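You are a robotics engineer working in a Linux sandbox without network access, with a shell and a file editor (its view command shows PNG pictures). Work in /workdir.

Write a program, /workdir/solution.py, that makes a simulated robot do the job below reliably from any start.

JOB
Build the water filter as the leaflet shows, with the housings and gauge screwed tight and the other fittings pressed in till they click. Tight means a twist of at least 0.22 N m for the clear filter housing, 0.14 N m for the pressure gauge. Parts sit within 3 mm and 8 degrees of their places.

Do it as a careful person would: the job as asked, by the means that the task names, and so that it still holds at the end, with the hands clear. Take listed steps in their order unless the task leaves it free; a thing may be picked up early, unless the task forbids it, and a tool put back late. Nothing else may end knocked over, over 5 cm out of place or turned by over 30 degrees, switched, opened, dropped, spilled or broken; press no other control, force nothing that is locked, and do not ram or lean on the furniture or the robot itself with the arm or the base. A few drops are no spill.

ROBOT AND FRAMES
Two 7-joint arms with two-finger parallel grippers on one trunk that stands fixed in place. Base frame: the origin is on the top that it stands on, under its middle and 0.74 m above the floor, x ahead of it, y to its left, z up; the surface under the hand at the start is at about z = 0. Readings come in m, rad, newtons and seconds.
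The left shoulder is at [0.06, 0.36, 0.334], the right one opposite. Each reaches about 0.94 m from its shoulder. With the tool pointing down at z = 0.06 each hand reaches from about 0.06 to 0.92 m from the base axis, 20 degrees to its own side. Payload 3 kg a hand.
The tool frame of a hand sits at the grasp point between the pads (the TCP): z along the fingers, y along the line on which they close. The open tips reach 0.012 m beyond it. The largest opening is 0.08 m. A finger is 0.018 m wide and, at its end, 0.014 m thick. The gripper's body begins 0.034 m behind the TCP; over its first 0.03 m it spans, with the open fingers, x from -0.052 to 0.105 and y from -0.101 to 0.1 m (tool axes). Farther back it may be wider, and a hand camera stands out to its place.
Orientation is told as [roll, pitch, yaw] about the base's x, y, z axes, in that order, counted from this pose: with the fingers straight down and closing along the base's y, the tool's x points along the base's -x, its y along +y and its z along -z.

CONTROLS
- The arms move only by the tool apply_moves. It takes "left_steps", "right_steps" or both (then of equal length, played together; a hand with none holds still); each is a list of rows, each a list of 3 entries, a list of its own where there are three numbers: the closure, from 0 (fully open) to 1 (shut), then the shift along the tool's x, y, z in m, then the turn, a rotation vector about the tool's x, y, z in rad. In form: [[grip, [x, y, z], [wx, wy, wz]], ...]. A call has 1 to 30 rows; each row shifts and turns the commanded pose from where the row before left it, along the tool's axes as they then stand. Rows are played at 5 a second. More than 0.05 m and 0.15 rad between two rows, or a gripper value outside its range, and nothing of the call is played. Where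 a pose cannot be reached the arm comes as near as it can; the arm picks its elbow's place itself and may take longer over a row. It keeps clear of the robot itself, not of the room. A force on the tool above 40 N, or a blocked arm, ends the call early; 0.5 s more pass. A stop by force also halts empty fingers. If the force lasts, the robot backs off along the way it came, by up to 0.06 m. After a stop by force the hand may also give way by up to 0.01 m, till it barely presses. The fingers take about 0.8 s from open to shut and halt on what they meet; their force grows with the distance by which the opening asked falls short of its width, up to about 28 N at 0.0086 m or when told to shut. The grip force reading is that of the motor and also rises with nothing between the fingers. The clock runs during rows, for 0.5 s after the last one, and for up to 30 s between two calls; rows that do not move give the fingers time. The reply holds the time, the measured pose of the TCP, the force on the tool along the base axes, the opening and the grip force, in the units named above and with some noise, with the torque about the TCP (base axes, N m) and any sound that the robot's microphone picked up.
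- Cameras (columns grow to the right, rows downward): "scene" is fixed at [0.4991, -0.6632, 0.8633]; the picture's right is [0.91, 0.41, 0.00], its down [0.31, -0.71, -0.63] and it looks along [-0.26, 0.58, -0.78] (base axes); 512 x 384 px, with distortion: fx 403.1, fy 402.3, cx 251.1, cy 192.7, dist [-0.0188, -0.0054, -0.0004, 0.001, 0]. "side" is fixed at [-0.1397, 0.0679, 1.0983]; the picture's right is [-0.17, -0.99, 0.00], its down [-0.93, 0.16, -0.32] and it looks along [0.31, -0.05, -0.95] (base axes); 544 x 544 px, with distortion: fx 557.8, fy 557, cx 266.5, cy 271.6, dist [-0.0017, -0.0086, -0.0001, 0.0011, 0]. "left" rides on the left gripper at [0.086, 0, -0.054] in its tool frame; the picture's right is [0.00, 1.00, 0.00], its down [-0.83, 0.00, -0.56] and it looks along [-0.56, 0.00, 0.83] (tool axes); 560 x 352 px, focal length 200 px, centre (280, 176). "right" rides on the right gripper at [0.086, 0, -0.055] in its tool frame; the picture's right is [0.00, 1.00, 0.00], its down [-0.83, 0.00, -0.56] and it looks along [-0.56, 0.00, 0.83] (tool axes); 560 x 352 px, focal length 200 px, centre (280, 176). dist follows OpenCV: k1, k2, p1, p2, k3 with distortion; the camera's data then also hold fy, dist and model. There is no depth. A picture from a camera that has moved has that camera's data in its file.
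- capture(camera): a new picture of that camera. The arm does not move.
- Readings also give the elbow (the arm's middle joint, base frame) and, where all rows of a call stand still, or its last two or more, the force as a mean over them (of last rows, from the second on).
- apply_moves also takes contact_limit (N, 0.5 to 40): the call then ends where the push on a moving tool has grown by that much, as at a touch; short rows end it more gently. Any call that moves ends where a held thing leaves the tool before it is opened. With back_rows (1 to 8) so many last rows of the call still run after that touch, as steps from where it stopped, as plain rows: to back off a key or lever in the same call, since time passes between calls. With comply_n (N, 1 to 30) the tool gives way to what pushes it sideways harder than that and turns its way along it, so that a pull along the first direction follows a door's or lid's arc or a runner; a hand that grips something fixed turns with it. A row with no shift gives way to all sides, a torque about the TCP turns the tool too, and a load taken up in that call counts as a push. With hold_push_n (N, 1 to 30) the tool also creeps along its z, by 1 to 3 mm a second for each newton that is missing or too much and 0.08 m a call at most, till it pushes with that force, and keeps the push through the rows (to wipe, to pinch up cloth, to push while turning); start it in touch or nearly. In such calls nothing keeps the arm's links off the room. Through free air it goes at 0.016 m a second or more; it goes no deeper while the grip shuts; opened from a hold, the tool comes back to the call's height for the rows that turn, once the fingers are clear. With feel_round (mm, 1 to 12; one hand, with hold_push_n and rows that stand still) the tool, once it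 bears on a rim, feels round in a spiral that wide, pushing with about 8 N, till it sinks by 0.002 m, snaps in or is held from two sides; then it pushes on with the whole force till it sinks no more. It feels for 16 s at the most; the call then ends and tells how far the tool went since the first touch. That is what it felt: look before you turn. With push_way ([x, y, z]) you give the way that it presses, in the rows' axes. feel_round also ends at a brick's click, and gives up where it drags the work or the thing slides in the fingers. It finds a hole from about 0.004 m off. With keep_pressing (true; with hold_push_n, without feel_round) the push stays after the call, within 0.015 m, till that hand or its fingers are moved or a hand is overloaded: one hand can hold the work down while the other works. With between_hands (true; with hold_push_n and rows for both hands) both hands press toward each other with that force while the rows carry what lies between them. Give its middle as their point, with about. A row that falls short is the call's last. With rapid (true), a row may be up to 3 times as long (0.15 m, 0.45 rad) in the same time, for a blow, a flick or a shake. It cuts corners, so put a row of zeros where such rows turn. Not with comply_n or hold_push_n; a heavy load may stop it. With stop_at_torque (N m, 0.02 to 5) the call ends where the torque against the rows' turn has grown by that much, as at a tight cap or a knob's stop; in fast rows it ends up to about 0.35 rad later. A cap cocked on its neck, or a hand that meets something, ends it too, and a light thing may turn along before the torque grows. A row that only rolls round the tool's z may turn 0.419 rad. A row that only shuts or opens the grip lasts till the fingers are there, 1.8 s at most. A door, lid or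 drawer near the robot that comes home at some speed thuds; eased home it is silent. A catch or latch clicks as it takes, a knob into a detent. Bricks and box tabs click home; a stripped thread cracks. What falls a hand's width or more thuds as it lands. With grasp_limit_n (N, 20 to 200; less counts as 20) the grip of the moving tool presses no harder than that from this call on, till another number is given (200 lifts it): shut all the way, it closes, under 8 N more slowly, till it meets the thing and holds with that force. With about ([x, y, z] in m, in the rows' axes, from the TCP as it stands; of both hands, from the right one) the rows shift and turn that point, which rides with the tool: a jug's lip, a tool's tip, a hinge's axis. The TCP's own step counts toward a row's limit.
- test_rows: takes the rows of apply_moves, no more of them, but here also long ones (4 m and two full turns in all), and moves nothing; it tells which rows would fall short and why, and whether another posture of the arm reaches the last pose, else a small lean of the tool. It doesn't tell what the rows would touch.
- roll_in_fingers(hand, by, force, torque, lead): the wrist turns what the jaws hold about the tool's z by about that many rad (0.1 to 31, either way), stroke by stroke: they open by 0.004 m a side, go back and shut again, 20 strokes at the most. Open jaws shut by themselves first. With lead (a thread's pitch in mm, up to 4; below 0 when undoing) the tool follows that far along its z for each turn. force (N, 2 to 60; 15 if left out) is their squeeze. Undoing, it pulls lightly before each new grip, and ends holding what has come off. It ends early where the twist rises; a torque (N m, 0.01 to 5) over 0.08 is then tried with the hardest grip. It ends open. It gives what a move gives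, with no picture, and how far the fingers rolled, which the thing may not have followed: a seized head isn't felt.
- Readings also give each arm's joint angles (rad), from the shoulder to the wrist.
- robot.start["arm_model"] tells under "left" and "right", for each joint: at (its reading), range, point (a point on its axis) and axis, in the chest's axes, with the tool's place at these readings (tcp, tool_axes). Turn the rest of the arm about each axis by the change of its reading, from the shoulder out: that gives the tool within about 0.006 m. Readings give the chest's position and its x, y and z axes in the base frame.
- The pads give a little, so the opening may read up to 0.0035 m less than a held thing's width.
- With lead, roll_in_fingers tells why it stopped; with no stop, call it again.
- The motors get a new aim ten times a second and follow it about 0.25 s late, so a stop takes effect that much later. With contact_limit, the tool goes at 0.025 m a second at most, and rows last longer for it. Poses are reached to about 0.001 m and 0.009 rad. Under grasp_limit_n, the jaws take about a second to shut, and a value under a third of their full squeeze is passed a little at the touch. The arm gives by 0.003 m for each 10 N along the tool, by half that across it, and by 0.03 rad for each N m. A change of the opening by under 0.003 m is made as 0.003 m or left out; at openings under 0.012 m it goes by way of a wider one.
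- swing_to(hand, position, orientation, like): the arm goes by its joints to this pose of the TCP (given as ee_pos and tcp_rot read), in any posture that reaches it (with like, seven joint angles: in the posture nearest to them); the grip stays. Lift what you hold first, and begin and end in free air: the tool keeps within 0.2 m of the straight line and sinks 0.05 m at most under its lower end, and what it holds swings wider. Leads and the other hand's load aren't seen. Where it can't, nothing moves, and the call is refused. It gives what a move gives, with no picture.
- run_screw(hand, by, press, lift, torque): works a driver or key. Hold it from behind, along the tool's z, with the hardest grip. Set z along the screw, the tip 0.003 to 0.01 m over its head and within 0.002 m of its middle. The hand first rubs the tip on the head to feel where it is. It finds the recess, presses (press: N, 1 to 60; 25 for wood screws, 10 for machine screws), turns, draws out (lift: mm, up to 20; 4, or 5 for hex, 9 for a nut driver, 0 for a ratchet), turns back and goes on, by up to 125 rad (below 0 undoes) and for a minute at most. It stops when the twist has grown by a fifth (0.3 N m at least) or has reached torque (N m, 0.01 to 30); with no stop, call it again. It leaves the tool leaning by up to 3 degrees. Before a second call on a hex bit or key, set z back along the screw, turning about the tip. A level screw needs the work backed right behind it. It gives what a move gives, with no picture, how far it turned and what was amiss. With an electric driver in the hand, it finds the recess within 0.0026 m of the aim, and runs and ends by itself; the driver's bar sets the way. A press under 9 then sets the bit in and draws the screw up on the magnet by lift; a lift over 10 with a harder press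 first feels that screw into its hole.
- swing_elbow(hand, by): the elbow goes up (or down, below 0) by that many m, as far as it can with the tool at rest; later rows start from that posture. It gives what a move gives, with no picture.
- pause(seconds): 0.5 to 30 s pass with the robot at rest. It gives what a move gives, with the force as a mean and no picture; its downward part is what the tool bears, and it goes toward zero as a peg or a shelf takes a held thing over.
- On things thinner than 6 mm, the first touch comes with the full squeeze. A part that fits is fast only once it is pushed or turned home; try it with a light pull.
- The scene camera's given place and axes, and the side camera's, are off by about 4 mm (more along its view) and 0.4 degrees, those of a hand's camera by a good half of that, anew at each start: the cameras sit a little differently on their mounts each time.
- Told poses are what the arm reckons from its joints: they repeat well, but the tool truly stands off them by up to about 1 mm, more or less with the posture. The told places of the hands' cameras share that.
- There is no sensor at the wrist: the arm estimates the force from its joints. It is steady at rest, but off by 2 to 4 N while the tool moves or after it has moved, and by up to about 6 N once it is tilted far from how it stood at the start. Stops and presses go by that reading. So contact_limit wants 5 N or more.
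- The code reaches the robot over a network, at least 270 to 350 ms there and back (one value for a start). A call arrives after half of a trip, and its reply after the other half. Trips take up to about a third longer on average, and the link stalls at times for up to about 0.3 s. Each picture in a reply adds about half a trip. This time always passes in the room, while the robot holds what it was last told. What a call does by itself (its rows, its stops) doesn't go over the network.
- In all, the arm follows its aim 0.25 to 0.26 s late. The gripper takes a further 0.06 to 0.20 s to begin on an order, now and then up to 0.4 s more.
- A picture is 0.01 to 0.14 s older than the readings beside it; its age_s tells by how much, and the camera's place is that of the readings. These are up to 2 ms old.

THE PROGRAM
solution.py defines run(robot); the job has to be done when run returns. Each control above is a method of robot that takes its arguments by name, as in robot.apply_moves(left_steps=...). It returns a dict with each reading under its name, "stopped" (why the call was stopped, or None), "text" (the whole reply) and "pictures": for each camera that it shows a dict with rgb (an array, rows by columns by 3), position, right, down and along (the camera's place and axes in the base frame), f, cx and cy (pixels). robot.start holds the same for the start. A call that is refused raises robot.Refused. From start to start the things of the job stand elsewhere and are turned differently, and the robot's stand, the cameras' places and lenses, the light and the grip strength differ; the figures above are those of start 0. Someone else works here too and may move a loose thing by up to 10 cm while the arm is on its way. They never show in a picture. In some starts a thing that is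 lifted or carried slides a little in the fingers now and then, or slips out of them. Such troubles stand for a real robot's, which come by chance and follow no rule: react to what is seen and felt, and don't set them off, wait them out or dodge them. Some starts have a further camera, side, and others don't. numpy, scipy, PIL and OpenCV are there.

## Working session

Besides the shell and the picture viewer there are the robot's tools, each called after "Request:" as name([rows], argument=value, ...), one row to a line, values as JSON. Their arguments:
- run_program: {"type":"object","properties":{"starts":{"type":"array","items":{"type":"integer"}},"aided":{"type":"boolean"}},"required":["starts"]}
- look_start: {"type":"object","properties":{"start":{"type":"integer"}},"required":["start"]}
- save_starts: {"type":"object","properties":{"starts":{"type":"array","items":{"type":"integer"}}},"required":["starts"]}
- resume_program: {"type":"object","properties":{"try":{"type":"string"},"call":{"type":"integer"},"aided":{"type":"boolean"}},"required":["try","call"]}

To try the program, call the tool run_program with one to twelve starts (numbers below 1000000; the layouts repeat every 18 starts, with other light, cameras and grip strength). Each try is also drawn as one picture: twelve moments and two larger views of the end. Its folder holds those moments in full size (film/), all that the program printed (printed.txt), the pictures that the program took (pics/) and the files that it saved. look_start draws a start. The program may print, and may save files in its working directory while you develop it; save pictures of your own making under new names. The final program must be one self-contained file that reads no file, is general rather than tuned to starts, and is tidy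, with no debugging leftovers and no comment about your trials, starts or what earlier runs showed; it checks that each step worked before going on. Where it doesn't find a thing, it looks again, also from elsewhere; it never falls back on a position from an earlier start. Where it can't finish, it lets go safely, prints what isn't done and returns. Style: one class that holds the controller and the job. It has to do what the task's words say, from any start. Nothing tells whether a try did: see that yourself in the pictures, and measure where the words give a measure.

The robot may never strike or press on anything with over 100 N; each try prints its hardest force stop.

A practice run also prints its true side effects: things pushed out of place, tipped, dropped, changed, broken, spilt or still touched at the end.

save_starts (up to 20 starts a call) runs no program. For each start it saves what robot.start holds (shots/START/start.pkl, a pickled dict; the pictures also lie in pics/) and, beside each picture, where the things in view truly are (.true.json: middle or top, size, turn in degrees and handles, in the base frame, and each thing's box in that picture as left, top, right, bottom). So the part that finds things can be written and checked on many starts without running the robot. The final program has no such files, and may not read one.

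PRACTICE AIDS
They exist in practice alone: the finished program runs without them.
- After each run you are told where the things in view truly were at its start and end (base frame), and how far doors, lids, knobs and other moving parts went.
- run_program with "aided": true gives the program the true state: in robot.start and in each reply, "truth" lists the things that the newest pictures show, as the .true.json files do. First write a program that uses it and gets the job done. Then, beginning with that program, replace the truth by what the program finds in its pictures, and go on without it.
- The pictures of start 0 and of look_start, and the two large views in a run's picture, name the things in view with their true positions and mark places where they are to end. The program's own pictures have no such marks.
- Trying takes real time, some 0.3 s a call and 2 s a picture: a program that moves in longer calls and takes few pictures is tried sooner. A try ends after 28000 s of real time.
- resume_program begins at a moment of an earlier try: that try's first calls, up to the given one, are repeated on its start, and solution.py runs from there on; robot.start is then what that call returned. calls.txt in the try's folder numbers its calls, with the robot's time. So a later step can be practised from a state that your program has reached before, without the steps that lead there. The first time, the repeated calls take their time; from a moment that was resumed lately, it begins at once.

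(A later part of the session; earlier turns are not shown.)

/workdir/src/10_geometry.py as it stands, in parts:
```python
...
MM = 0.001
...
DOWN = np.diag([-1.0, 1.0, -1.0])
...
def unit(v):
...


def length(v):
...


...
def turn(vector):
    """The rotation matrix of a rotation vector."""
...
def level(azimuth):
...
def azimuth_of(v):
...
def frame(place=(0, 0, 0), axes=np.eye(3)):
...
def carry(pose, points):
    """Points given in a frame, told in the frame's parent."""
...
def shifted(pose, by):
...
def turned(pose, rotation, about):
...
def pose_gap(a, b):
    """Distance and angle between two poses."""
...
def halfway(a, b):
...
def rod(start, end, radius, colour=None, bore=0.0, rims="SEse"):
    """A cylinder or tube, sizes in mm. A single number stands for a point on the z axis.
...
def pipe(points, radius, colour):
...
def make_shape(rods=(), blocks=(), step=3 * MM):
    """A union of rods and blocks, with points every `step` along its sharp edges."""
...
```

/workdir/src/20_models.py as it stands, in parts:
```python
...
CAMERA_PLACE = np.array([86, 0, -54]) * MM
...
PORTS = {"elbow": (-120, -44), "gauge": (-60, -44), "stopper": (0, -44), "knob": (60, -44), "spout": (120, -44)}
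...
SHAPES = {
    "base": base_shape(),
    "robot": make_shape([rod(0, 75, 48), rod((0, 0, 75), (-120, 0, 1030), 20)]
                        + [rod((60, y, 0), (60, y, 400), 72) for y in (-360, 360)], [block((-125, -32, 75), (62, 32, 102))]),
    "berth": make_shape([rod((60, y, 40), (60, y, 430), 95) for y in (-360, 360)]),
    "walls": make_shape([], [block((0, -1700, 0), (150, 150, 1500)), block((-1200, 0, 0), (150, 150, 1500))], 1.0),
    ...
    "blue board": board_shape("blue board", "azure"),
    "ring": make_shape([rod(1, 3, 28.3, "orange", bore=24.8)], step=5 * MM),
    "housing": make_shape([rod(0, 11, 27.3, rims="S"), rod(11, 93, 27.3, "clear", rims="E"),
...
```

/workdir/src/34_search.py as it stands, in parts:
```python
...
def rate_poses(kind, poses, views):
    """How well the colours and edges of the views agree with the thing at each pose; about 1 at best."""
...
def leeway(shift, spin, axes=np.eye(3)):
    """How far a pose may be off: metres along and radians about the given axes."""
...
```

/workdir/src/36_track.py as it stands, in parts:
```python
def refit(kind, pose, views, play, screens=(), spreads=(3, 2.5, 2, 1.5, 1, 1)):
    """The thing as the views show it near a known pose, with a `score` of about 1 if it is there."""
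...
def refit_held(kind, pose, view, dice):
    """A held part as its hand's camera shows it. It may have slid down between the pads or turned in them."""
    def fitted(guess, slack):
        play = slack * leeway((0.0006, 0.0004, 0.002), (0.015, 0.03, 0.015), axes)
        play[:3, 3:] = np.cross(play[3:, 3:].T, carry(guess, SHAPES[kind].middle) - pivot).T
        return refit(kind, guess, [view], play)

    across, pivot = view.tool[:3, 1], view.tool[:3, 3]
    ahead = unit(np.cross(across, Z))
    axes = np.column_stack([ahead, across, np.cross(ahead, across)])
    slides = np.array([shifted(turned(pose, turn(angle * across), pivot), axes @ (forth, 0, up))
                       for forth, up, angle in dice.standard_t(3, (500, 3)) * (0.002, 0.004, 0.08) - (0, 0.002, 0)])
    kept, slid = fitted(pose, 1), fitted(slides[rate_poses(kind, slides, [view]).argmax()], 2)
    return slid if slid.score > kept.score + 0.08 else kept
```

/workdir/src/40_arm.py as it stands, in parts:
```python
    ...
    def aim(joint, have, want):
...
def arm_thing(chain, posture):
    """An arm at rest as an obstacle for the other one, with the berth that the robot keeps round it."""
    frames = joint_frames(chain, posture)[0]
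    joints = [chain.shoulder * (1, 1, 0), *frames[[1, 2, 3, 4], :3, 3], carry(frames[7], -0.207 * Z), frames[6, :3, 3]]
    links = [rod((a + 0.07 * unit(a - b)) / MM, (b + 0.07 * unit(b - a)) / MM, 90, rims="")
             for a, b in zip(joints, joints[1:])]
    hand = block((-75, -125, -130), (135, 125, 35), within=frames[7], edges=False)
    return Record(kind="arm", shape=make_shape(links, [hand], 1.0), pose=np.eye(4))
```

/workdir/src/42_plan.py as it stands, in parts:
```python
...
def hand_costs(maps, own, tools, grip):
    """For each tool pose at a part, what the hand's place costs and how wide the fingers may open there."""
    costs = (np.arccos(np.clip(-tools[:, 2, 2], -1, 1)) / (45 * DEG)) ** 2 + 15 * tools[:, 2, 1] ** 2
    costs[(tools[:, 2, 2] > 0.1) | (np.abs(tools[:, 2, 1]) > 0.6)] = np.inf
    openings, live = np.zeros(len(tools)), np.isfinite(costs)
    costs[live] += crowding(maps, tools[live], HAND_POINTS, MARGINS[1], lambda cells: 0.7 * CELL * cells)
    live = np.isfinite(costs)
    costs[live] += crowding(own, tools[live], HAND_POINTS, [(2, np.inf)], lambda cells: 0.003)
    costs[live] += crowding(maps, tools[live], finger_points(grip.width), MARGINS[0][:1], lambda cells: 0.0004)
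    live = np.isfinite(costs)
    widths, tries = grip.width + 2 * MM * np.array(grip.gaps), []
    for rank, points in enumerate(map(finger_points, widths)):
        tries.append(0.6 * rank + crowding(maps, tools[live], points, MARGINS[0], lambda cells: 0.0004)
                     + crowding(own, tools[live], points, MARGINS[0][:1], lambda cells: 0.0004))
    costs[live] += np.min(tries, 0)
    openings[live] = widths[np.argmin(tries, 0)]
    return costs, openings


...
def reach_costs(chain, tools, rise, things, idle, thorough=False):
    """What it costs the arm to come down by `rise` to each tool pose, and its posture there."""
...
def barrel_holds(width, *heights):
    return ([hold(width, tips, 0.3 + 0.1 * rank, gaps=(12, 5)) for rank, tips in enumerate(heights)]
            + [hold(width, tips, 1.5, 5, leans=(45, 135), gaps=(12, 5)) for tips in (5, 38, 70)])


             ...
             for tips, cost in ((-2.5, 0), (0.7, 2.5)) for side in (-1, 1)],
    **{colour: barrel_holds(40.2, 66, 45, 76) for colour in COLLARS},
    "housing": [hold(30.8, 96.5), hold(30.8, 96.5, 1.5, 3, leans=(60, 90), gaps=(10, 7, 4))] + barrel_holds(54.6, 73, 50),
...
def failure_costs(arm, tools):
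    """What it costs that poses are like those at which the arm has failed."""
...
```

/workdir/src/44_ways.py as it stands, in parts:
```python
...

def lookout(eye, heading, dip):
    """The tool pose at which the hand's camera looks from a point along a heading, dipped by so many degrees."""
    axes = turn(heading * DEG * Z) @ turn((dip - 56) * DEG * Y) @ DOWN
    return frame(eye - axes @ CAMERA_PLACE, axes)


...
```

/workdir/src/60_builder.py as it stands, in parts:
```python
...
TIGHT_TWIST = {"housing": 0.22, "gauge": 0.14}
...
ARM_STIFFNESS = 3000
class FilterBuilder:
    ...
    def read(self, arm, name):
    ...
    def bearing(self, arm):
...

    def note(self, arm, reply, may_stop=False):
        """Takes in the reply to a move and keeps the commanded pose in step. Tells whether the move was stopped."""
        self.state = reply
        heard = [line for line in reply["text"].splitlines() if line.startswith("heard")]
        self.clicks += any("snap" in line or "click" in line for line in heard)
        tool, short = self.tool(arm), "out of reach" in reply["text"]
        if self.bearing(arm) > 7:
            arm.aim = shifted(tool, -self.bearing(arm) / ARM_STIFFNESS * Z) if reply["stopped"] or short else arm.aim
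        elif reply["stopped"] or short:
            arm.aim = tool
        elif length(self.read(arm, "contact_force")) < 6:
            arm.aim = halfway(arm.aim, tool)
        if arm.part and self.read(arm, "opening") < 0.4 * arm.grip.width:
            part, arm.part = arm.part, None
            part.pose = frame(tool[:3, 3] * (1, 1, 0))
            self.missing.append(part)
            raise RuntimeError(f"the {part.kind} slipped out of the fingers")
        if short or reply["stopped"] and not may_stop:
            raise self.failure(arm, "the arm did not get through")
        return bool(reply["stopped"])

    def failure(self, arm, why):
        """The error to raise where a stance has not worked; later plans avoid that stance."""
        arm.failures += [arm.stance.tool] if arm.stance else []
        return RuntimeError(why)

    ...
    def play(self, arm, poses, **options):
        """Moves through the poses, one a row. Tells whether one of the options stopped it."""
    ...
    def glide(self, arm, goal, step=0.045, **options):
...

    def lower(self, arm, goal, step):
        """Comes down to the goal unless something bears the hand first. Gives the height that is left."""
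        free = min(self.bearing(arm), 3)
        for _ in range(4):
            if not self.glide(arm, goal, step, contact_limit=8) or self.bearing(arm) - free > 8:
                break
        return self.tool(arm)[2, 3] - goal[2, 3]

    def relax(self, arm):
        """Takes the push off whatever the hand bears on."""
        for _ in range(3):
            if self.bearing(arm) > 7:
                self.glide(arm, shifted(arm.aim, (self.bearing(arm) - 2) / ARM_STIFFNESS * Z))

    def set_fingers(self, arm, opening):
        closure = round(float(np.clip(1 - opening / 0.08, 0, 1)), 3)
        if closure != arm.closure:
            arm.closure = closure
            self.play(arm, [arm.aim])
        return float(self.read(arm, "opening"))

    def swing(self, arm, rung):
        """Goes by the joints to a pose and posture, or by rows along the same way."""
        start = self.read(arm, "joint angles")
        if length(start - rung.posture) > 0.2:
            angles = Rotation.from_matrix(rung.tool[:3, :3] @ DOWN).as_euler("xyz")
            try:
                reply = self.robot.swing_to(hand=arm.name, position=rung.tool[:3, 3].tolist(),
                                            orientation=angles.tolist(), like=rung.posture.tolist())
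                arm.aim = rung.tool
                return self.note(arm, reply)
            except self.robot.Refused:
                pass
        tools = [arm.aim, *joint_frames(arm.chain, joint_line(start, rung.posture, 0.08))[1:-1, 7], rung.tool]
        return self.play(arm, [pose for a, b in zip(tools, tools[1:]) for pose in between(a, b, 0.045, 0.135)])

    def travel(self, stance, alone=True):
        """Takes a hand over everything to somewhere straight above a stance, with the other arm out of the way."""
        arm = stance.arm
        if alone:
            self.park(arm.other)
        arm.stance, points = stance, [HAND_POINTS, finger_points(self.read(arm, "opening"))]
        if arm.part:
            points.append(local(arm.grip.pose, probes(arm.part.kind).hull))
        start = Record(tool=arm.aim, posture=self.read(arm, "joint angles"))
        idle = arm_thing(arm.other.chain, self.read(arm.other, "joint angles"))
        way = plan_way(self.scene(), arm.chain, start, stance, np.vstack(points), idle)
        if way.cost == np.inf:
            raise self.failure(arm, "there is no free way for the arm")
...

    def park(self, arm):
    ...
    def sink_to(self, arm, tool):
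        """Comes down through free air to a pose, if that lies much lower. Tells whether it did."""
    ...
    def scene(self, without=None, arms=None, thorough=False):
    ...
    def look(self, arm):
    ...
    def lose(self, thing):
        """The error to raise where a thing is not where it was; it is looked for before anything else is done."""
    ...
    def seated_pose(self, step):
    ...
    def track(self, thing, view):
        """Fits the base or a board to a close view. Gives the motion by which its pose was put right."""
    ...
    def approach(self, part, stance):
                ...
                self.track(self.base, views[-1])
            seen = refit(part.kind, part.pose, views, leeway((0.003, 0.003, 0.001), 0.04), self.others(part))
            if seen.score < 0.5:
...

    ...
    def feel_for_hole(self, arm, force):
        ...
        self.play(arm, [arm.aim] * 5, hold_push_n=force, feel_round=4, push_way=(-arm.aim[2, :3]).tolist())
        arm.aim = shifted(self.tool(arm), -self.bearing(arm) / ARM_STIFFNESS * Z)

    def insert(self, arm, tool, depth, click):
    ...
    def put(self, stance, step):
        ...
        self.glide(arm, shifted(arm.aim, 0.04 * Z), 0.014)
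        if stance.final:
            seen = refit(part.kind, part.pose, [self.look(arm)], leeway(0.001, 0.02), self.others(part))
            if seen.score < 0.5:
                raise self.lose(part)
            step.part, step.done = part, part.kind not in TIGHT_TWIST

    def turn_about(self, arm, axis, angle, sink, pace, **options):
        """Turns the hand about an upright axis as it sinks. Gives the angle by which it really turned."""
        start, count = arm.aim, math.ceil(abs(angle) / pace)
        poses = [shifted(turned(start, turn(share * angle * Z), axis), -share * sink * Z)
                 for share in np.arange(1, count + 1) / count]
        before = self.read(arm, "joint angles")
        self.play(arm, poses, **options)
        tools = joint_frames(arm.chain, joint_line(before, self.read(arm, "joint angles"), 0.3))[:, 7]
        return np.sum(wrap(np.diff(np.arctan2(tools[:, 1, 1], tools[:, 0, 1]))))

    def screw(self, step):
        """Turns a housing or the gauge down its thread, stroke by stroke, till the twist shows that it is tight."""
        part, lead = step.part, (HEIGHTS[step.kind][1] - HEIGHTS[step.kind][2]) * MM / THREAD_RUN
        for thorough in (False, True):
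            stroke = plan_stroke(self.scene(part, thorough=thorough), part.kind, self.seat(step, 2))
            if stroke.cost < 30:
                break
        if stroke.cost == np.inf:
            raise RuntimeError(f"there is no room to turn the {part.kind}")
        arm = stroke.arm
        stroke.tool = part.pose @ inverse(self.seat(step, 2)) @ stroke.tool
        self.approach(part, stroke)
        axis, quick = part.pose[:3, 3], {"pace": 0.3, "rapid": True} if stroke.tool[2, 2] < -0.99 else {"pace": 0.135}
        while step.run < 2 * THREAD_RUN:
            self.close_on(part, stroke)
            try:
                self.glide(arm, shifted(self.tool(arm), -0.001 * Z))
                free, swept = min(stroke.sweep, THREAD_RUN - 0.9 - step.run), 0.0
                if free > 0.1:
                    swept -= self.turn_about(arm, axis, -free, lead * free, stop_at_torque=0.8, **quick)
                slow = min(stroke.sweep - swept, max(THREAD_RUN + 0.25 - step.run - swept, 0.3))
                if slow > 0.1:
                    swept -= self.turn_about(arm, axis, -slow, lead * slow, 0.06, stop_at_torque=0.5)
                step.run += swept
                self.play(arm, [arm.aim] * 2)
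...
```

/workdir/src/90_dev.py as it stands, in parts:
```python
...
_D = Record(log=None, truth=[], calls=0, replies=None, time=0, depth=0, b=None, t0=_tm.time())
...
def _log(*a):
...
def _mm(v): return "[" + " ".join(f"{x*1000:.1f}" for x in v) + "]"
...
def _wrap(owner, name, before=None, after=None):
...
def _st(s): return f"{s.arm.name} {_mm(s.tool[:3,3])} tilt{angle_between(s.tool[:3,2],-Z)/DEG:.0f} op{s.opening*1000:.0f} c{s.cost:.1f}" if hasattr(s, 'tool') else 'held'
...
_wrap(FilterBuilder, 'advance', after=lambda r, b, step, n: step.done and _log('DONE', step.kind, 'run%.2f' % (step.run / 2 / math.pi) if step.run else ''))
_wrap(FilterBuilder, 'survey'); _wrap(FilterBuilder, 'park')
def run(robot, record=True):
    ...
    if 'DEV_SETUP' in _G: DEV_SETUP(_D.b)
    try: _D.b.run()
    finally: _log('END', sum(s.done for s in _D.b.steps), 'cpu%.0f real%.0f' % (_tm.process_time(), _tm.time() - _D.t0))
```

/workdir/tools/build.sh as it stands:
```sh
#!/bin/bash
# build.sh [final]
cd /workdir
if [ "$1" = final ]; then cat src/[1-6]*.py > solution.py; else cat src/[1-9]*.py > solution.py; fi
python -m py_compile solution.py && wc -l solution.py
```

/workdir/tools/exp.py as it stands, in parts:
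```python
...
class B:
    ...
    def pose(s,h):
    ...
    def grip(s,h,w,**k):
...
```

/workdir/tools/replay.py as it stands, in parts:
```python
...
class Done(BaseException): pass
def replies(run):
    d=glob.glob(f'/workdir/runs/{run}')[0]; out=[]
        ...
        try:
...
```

```bash
cd /workdir && cat > tools/ed.py <<'EOF'
import glob
def sub(old,new,count=1):
    hits=[f for f in glob.glob('/workdir/src/*.py') if old in open(f).read()]
    assert len(hits)==1,(hits,old[:80])
    s=open(hits[0]).read(); assert s.count(old)==count,(s.count(old),old[:80]); open(hits[0],'w').write(s.replace(old,new))
def span(start,end,new):
    hits=[f for f in glob.glob('/workdir/src/[1-8]*.py') if start in open(f).read()]
    assert len(hits)==1,(hits,start)
    s=open(hits[0]).read(); a=s.index(start); b=s.index(end,a+len(start)) if end else len(s); open(hits[0],'w').write(s[:a]+new+s[b:])
EOF
cd tools && python - <<'EOF'
from ed import *
sub('''make_shape([rod(1, 3, 28.3, "orange", bore=24.8)], step=5 * MM)''','''make_shape(pipe([26.8 * level(k * math.pi / 10) + 2 * Z for k in range(21)], 2, "orange"), step=6 * MM)''')
sub('''    links = [rod((a + 0.07 * unit(a - b)) / MM, (b + 0.07 * unit(b - a)) / MM, 90, rims="")
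             for a, b in zip(joints, joints[1:])]
''','''    axles = [(carry(frames[k], -0.08 * Z), carry(frames[k], 0.08 * Z)) for k in (1, 3)]
    links = [rod((a + 0.07 * unit(a - b)) / MM, (b + 0.07 * unit(b - a)) / MM, 100, rims="")
             for a, b in [*zip(joints, joints[1:]), *axles]]
''')
sub('''    costs[(tools[:, 2, 2] > 0.1) |''','''    costs += np.clip(2.2 - 5 * tools[:, 2, :3] @ unit(CAMERA_PLACE), 0, 2.5)
    costs[(tools[:, 2, 2] > 0.1) |''')
sub("barrel_holds(40.2, 66, 45, 76)","barrel_holds(40.2, 55, 45, 66, 76)")
sub("0.3 + 0.1 * rank, gaps","0.3 + 0.1 * rank ** 2, gaps")
span("    slides = np.array([shifted(turned(pose","",'''    drops = dice.uniform(-0.001, 0.004 if kind == "ring" else 0.035, 700) * dice.choice((0.3, 1), 700)
    slides = np.array([shifted(turned(pose, turn(angle * across), pivot), axes @ (forth, 0, -drop))
                       for drop, (forth, angle) in zip(drops, dice.standard_t(2, (700, 2)) * (0.001, 0.03))])
    kept, best = fitted(pose, 1), np.argsort(-rate_poses(kind, slides, [view]))
    slid = max((fitted(slides[k], 2) for k in best[[0, 3, 12]]), key=lambda thing: thing.score)
    return slid if slid.score > kept.score + 0.1 else kept


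def refit_ring(seat, view, screens):
    """A ring round its collar as a view shows it: down on its seat, or hung up on one side."""
    middle = carry(seat, SHAPES["ring"].middle)
    askew = [shifted(turned(seat, turn(0.32 * level(k * math.pi / 6)), middle), 0.0085 * Z) for k in range(12)]
    down = refit("ring", seat, [view], leeway((0.001, 0.001, 0.0004), 0.01), screens)
    hung = max((refit("ring", pose, [view], leeway(0.001, 0.08), screens) for pose in askew), key=lambda ring: ring.fit)
    return hung if hung.fit > down.fit + 0.05 else down
''')
sub('''def lookout(eye, heading, dip):''','''def plan_poke(scene, place, headings):
    """The easiest stance at which the shut fingers come down on a place, closing along one of the headings."""
    tools, stances = [], []
    for heading, lean in itertools.product(headings, np.radians(range(-60, 61, 15))):
        axes = turn((heading - math.pi / 2) * Z) @ turn(lean * Y) @ DOWN
        tools.append(frame(place - axes @ (-0.009 * np.sign(lean), 0, 0.012), axes))
    tools = np.array(tools)
    room = hand_costs(scene.maps, scene.maps, tools, Record(width=0, gaps=(0,)))[0]
    for arm in scene.arms:
        costs, postures = reach_costs(arm.chain, tools, 0.05, scene.things, arm.idle_twin, True)
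        costs += room + failure_costs(arm, tools)
        k = costs.argmin()
        stances.append(Record(arm=arm, tool=tools[k], posture=postures[k], cost=costs[k], opening=0))
    return min(stances, key=lambda stance: stance.cost)


def lookout(eye, heading, dip):''')
span("    def note(self, arm","    def failure(",'''    def note(self, arm, reply, may_stop=False):
        """Takes in the reply to a move and keeps the commanded pose in step. Tells whether the move was stopped."""
        before, self.state = self.tool(arm), reply
        heard = [line for line in reply["text"].splitlines() if line.startswith("heard")]
        self.clicks += any("snap" in line or "click" in line for line in heard)
        tool, short = self.tool(arm), "out of reach" in reply["text"]
        if reply["stopped"] or short:
            arm.aim = tool
        elif pose_gap(before, tool)[0] > 0.02 and length(self.read(arm, "contact_force")) < 6:
            arm.aim = halfway(arm.aim, tool)
        if arm.part and self.read(arm, "opening") < 0.3 * arm.grip.width:
            part, arm.part = arm.part, None
            part.pose = frame(tool[:3, 3] * (1, 1, 0))
            self.missing.append(part)
            raise RuntimeError(f"the {part.kind} slipped out of the fingers")
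        if short or reply["stopped"] and not may_stop:
            raise self.failure(arm, "the arm did not get through")
        return bool(reply["stopped"])

''')
span("    def lower(self","    def swing(",'''    def lower(self, arm, goal, step):
        """Comes down to the goal unless it is stopped twice at one height. Gives the height that is left."""
        left = np.inf
        while self.glide(arm, goal, step, contact_limit=8) and arm.aim[2, 3] - goal[2, 3] < left - 0.001:
            left = arm.aim[2, 3] - goal[2, 3]
        return self.tool(arm)[2, 3] - goal[2, 3]

    def relax(self, arm):
        """Takes the push off whatever the hand bears on."""
        if self.bearing(arm) > 7:
            self.glide(arm, shifted(arm.aim, (self.bearing(arm) - 2) / ARM_STIFFNESS * Z))

    def set_fingers(self, arm, opening):
        closure = round(float(np.clip(1 - opening / 0.08, 0, 1)), 3)
        if closure != arm.closure or self.read(arm, "opening") < opening - 0.003:
            arm.closure = closure
            self.play(arm, [arm.aim])
        return float(self.read(arm, "opening"))

''')
sub('''        if alone:
            self.park(arm.other)
''','''        if alone:
            self.park(arm.other)
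        if arm.closure == 1 and not arm.part:
            self.set_fingers(arm, self.read(arm, "opening") + 0.012)
''')
sub("leeway((0.003, 0.003, 0.001), 0.04), self.others(part))","leeway((0.003, 0.003, 0.0003), 0.03), self.others(part))")
sub('''        arm.aim = shifted(self.tool(arm), -self.bearing(arm) / ARM_STIFFNESS * Z)
''','''        arm.aim = shifted(self.tool(arm), -max(0, self.bearing(arm) - 3) / ARM_STIFFNESS * Z)
''')
span("        if stance.final:\n            seen = refit(","    def turn_about",'''        if stance.final:
            self.check_seat(arm, part, step)

    def check_seat(self, arm, part, step):
        """Looks whether a part that was let go sits in its place, and pushes a ring down that hangs on its collar."""
        for _ in range(5):
            view = self.look(arm)
            self.track(self.base, view)
            seat, others = self.seated_pose(step), self.others(part)
            if part.kind == "ring":
                seen = refit_ring(seat, view, others)
            else:
                seen = refit(part.kind, seat, [view], leeway(0.001, 0.02), others)
            part.pose = seen.pose
            if seen.fit < 0.45:
                break
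            if length(seen.pose[:3, 3] - seat[:3, 3]) < 0.003:
                step.part, step.done, part.pose = part, part.kind not in TIGHT_TWIST, seat
                return
            if part.kind != "ring":
                break
            arm = self.push_ring_down(part, step)
        raise self.lose(part)

    def push_ring_down(self, ring, step):
        """Strokes the high side of a ring outward off its collar and down with the fingertips. Gives the arm used."""
        outward = -unit(ring.pose[:3, 2] * (1, 1, 0)) * np.sign(ring.pose[2, 2])
        place = self.seat(step, 2)[:3, 3] + 0.0415 * outward + 0.005 * Z
        stance = plan_poke(self.scene(ring), place, azimuth_of(outward) + np.array([0, math.pi]))
        if stance.cost == np.inf:
            raise self.lose(ring)
        arm = stance.arm
        self.travel(stance)
        self.set_fingers(arm, 0)
        self.sink_to(arm, shifted(stance.tool, 0.04 * Z))
        tool = self.track(self.base, self.look(arm)) @ stance.tool
        for out, up, pace in ((-4.5, 20, 20), (-4.5, 13, 3), (-2.4, 11, 1), (-2.4, 0, 3)):
            self.glide(arm, shifted(tool, (out * outward + up * Z) * MM), pace * MM, contact_limit=10)
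        self.glide(arm, shifted(tool, 0.06 * Z), 0.02)
        return arm

''')
sub('''_wrap(FilterBuilder, 'survey');''','''_wrap(_G, 'plan_poke', after=lambda s, *a: _log('MOVE poke', s.cost < 1e9 and _st(s)))
def _peek(b, arm, *names):
    b.robot.capture(camera=arm.name); _log('    TRUE', [(t['name'].split()[-1], _mm(t['centre']), t['yaw'], t['tilt']) for t in _D.truth if any(n in t['name'] for n in names) and length((t['centre'] - b.tool(arm)[:3, 3])[:2]) < (0.2 if 'base' in t['name'] else .07)])
_wrap(FilterBuilder, 'survey');''')
EOF
cd ..; cat > src/95_exp.py <<'EOF'
_wrap(FilterBuilder, 'turn_about', after=lambda r, b, arm, axis, angle, *a, **k: angle < 0 and _peek(b, arm, 'housing', 'gauge', 'base'))
_wrap(FilterBuilder, 'insert', after=lambda r, b, arm, *a, **k: arm.part.kind in PORTS and _peek(b, arm, arm.part.kind, 'base'))
def DEV_SETUP(b):
    n = int(_os.getcwd().split('start')[-1]) if 'start' in _os.getcwd() else int(_os.environ['START'])
    keep, limit = {7: ([6], 110), 25: ([9, 11], 150), 43: ([12, 13], 130), 1: ([0, 1, 2], 170), 19: ([10], 170)}[n]
    b.steps = [b.steps[k] for k in keep]
    def stop(*a, **k):
        if _D.calls > limit: raise SystemExit
    _wrap(FilterBuilder, 'play', before=stop)
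EOF
sed -i 's/    try: _D.b.run()/    try: _D.b.run()\n    except SystemExit: pass/' src/90_dev.py; sed -i 's/^def replies(run):/def replies(run):\n    import os; os.environ["START"]=run.split("start")[-1]/' tools/replay.py; tools/build.sh
```

```text
2047 solution.py
```

Request:
run_program(starts=[7,25,43,1,19], aided=true)

```text
start 7: the program ran to its end; ended at 218 s after 111 calls; force stops 0; side effects: wf housing1 is still touched; picture: runs/014_start7/film.png
truly, at the start (base frame, m): filter base middle [0.361, -0.082, 0.029], turned -91.0 degrees; orange sealing ring middle [0.265, 0.31, 0.017], turned -91.0 degrees; cream sediment filter middle [0.295, -0.476, 0.054], turned -127.0 degrees; orange sealing ring middle [0.264, 0.226, 0.017], turned -91.0 degrees; black carbon filter middle [0.344, -0.406, 0.054], turned -179.0 degrees; orange sealing ring middle [0.263, 0.142, 0.017], turned -91.0 degrees; green mineral filter middle [0.431, -0.34, 0.054], turned -3.0 degrees; clear filter housing middle [0.43, 0.309, 0.064], turned -91.0 degrees; clear filter housing middle [0.452, 0.208, 0.064], turned 147.0 degrees; clear filter housing middle [0.359, 0.339, 0.064], turned 2.0 degrees; white inlet elbow middle [0.357, 0.122, 0.016], turned -6.0 degrees; pressure gauge middle [0.252, -0.392, 0.027], turned -94.0 degrees; red flush stopper middle [0.355, 0.155, 0.021], turned 177.0 degrees; blue flow knob middle [0.258, -0.314, 0.019], turned -94.0 degrees; steel filter spout middle [0.418, -0.48, 0.089], turned -94.0 degrees; water filter leaflet middle [0.624, -0.073, 0.133], turned -89.0 degrees
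truly, at the end (base frame, m): filter base middle [0.361, -0.081, 0.029], turned -91.0 degrees; orange sealing ring middle [0.265, 0.31, 0.017], turned -91.0 degrees; cream sediment filter middle [0.295, -0.476, 0.054], turned -127.0 degrees; orange sealing ring middle [0.264, 0.226, 0.017], turned -91.0 degrees; black carbon filter middle [0.344, -0.406, 0.054], turned -179.0 degrees; orange sealing ring middle [0.263, 0.142, 0.017], turned -91.0 degrees; green mineral filter middle [0.431, -0.34, 0.054], turned -3.0 degrees; clear filter housing middle [0.43, 0.309, 0.064], turned -91.0 degrees; clear filter housing middle [0.387, 0.004, 0.094], turned 119.0 degrees; clear filter housing middle [0.359, 0.339, 0.064], turned 2.0 degrees; white inlet elbow middle [0.357, 0.122, 0.016], turned -6.0 degrees; pressure gauge middle [0.252, -0.392, 0.027], turned -94.0 degrees; red flush stopper middle [0.355, 0.155, 0.021], turned 177.0 degrees; blue flow knob middle [0.258, -0.314, 0.019], turned -94.0 degrees; steel filter spout middle [0.418, -0.48, 0.089], turned -94.0 degrees; water filter leaflet middle [0.624, -0.073, 0.133], turned -89.0 degrees

start 25: the program ran to its end; ended at 163 s after 101 calls; force stops 0; side effects: none; picture: runs/014_start25/film.png
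truly, at the start (base frame, m): filter base middle [0.361, -0.082, 0.029], turned -91.0 degrees; orange sealing ring middle [0.265, 0.31, 0.017], turned -91.0 degrees; cream sediment filter middle [0.295, -0.476, 0.054], turned -127.0 degrees; orange sealing ring middle [0.264, 0.226, 0.017], turned -91.0 degrees; black carbon filter middle [0.344, -0.406, 0.054], turned -179.0 degrees; orange sealing ring middle [0.263, 0.142, 0.017], turned -91.0 degrees; green mineral filter middle [0.431, -0.34, 0.054], turned -3.0 degrees; clear filter housing middle [0.43, 0.309, 0.064], turned -91.0 degrees; clear filter housing middle [0.452, 0.208, 0.064], turned 147.0 degrees; clear filter housing middle [0.359, 0.339, 0.064], turned 2.0 degrees; white inlet elbow middle [0.357, 0.122, 0.016], turned -6.0 degrees; pressure gauge middle [0.252, -0.392, 0.027], turned -94.0 degrees; red flush stopper middle [0.355, 0.155, 0.021], turned 177.0 degrees; blue flow knob middle [0.258, -0.314, 0.019], turned -94.0 degrees; steel filter spout middle [0.418, -0.48, 0.089], turned -94.0 degrees; water filter leaflet middle [0.624, -0.073, 0.133], turned -89.0 degrees
truly, at the end (base frame, m): filter base middle [0.361, -0.082, 0.029], turned -92.0 degrees; orange sealing ring middle [0.265, 0.31, 0.017], turned -91.0 degrees; cream sediment filter middle [0.295, -0.476, 0.054], turned -127.0 degrees; orange sealing ring middle [0.264, 0.226, 0.017], turned -91.0 degrees; black carbon filter middle [0.344, -0.406, 0.054], turned -179.0 degrees; orange sealing ring middle [0.263, 0.142, 0.017], turned -91.0 degrees; green mineral filter middle [0.431, -0.34, 0.054], turned -3.0 degrees; clear filter housing middle [0.43, 0.309, 0.064], turned -91.0 degrees; clear filter housing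 middle [0.359, 0.339, 0.064], turned 2.0 degrees; white inlet elbow middle [0.321, 0.049, 0.055], turned -91.0 degrees; pressure gauge middle [0.252, -0.392, 0.027], turned -94.0 degrees; red flush stopper middle [0.317, -0.08, 0.048], turned -153.0 degrees; blue flow knob middle [0.258, -0.314, 0.019], turned -94.0 degrees; steel filter spout middle [0.418, -0.48, 0.089], turned -94.0 degrees

start 43: the program ran to its end; ended at 245 s after 131 calls; force stops 0; side effects: wf spout is still touched; picture: runs/014_start43/film.png
truly, at the start (base frame, m): filter base middle [0.361, -0.082, 0.029], turned -91.0 degrees; orange sealing ring middle [0.265, 0.31, 0.017], turned -91.0 degrees; cream sediment filter middle [0.295, -0.476, 0.054], turned -127.0 degrees; orange sealing ring middle [0.264, 0.226, 0.017], turned -91.0 degrees; black carbon filter middle [0.344, -0.406, 0.054], turned -179.0 degrees; orange sealing ring middle [0.263, 0.142, 0.017], turned -91.0 degrees; green mineral filter middle [0.431, -0.34, 0.054], turned -3.0 degrees; clear filter housing middle [0.43, 0.309, 0.064], turned -91.0 degrees; clear filter housing middle [0.452, 0.208, 0.064], turned 147.0 degrees; clear filter housing middle [0.359, 0.339, 0.064], turned 2.0 degrees; white inlet elbow middle [0.357, 0.122, 0.016], turned -6.0 degrees; pressure gauge middle [0.252, -0.392, 0.027], turned -94.0 degrees; red flush stopper middle [0.355, 0.155, 0.021], turned 177.0 degrees; blue flow knob middle [0.258, -0.314, 0.019], turned -94.0 degrees; steel filter spout middle [0.418, -0.48, 0.089], turned -94.0 degrees; water filter leaflet middle [0.624, -0.073, 0.133], turned -89.0 degrees
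truly, at the end (base frame, m): filter base middle [0.361, -0.082, 0.029], turned -91.0 degrees; orange sealing ring middle [0.265, 0.31, 0.017], turned -91.0 degrees; cream sediment filter middle [0.295, -0.476, 0.054], turned -127.0 degrees; orange sealing ring middle [0.264, 0.226, 0.017], turned -91.0 degrees; black carbon filter middle [0.344, -0.406, 0.054], turned -179.0 degrees; orange sealing ring middle [0.263, 0.142, 0.017], turned -91.0 degrees; green mineral filter middle [0.431, -0.34, 0.054], turned -3.0 degrees; clear filter housing middle [0.43, 0.309, 0.064], turned -91.0 degrees; clear filter housing middle [0.452, 0.208, 0.064], turned 147.0 degrees; clear filter housing middle [0.359, 0.339, 0.064], turned 2.0 degrees; white inlet elbow middle [0.357, 0.122, 0.016], turned -6.0 degrees; pressure gauge middle [0.252, -0.392, 0.027], turned -94.0 degrees; red flush stopper middle [0.355, 0.155, 0.021], turned 177.0 degrees; blue flow knob middle [0.316, -0.14, 0.051], turned 131.0 degrees; steel filter spout middle [0.314, -0.237, 0.325], turned -92.0 degrees; blue parts board middle [0.332, -0.398, 0.015], turned -94.0 degrees

start 1: the program ran to its end; ended at 182 s after 118 calls; force stops 0; side effects: none; picture: runs/014_start1/film.png
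truly, at the start (base frame, m): filter base middle [0.325, 0.104, 0.029], turned -4.0 degrees; orange sealing ring middle [0.275, 0.515, 0.017], turned -94.0 degrees; cream sediment filter middle [0.483, -0.013, 0.02], turned -11.0 degrees; orange sealing ring middle [0.269, 0.431, 0.017], turned -94.0 degrees; black carbon filter middle [0.396, -0.26, 0.054], turned 72.0 degrees; orange sealing ring middle [0.263, 0.347, 0.017], turned -94.0 degrees; green mineral filter middle [0.253, -0.287, 0.054], turned -46.0 degrees; clear filter housing middle [0.44, 0.505, 0.064], turned -94.0 degrees; clear filter housing middle [0.353, 0.226, 0.039], turned 151.0 degrees; clear filter housing middle [0.443, 0.297, 0.064], turned -121.0 degrees; white inlet elbow middle [0.383, 0.534, 0.016], turned 30.0 degrees; pressure gauge middle [0.263, -0.181, 0.025], turned -85.0 degrees; red flush stopper middle [0.367, 0.411, 0.021], turned -142.0 degrees; blue flow knob middle [0.278, -0.064, 0.019], turned 44.0 degrees; steel filter spout middle [0.456, -0.276, 0.089], turned -96.0 degrees; grey parts board middle [0.354, 0.425, 0.011], turned -94.0 degrees
truly, at the end (base frame, m): filter base middle [0.325, 0.104, 0.029], turned -4.0 degrees; orange sealing ring middle [0.241, 0.134, 0.036], turned 163.0 degrees; cream sediment filter middle [0.483, -0.013, 0.02], turned -11.0 degrees; orange sealing ring middle [0.412, 0.122, 0.046], turned 10.0 degrees; black carbon filter middle [0.396, -0.26, 0.054], turned 72.0 degrees; orange sealing ring middle [0.327, 0.128, 0.036], turned -46.0 degrees; green mineral filter middle [0.253, -0.287, 0.054], turned -46.0 degrees; clear filter housing middle [0.44, 0.505, 0.064], turned -94.0 degrees; clear filter housing middle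 [0.353, 0.226, 0.039], turned 151.0 degrees; clear filter housing middle [0.443, 0.297, 0.064], turned -121.0 degrees; white inlet elbow middle [0.383, 0.534, 0.016], turned 30.0 degrees; pressure gauge middle [0.263, -0.181, 0.025], turned -85.0 degrees; red flush stopper middle [0.367, 0.411, 0.021], turned -142.0 degrees; blue flow knob middle [0.278, -0.064, 0.019], turned 44.0 degrees; steel filter spout middle [0.456, -0.276, 0.089], turned -96.0 degrees
Not done: ring (there is no way to get the ring to its place).

start 19: the program ran to its end; ended at 287 s after 171 calls; force stops 0; side effects: none; picture: runs/014_start19/film.png
truly, at the start (base frame, m): filter base middle [0.325, 0.104, 0.029], turned -4.0 degrees; orange sealing ring middle [0.275, 0.515, 0.017], turned -94.0 degrees; cream sediment filter middle [0.483, -0.013, 0.02], turned -11.0 degrees; orange sealing ring middle [0.269, 0.431, 0.017], turned -94.0 degrees; black carbon filter middle [0.396, -0.26, 0.054], turned 72.0 degrees; orange sealing ring middle [0.263, 0.347, 0.017], turned -94.0 degrees; green mineral filter middle [0.253, -0.287, 0.054], turned -46.0 degrees; clear filter housing middle [0.44, 0.505, 0.064], turned -94.0 degrees; clear filter housing middle [0.353, 0.226, 0.039], turned 151.0 degrees; clear filter housing middle [0.443, 0.297, 0.064], turned -121.0 degrees; white inlet elbow middle [0.383, 0.534, 0.016], turned 30.0 degrees; pressure gauge middle [0.263, -0.181, 0.025], turned -85.0 degrees; red flush stopper middle [0.367, 0.411, 0.021], turned -142.0 degrees; blue flow knob middle [0.278, -0.064, 0.019], turned 44.0 degrees; steel filter spout middle [0.456, -0.276, 0.089], turned -96.0 degrees; water filter leaflet middle [0.614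, 0.182, 0.133], turned -93.0 degrees
truly, at the end (base frame, m): filter base middle [0.325, 0.104, 0.029], turned -4.0 degrees; orange sealing ring middle [0.275, 0.515, 0.017], turned -94.0 degrees; cream sediment filter middle [0.483, -0.013, 0.02], turned -11.0 degrees; orange sealing ring middle [0.269, 0.431, 0.017], turned -94.0 degrees; black carbon filter middle [0.396, -0.26, 0.054], turned 72.0 degrees; orange sealing ring middle [0.263, 0.347, 0.017], turned -94.0 degrees; green mineral filter middle [0.253, -0.287, 0.054], turned -46.0 degrees; clear filter housing middle [0.44, 0.505, 0.064], turned -94.0 degrees; clear filter housing middle [0.353, 0.226, 0.039], turned 151.0 degrees; clear filter housing middle [0.443, 0.297, 0.064], turned -121.0 degrees; white inlet elbow middle [0.383, 0.534, 0.016], turned 30.0 degrees; pressure gauge middle [0.262, 0.064, 0.053], turned 82.0 degrees; red flush stopper middle [0.367, 0.411, 0.021], turned -142.0 degrees; blue flow knob middle [0.278, -0.064, 0.019], turned 44.0 degrees; steel filter spout middle [0.456, -0.276, 0.089], turned -96.0 degrees; blue parts board middle [0.373, -0.19, 0.015], turned -96.0 degrees
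```

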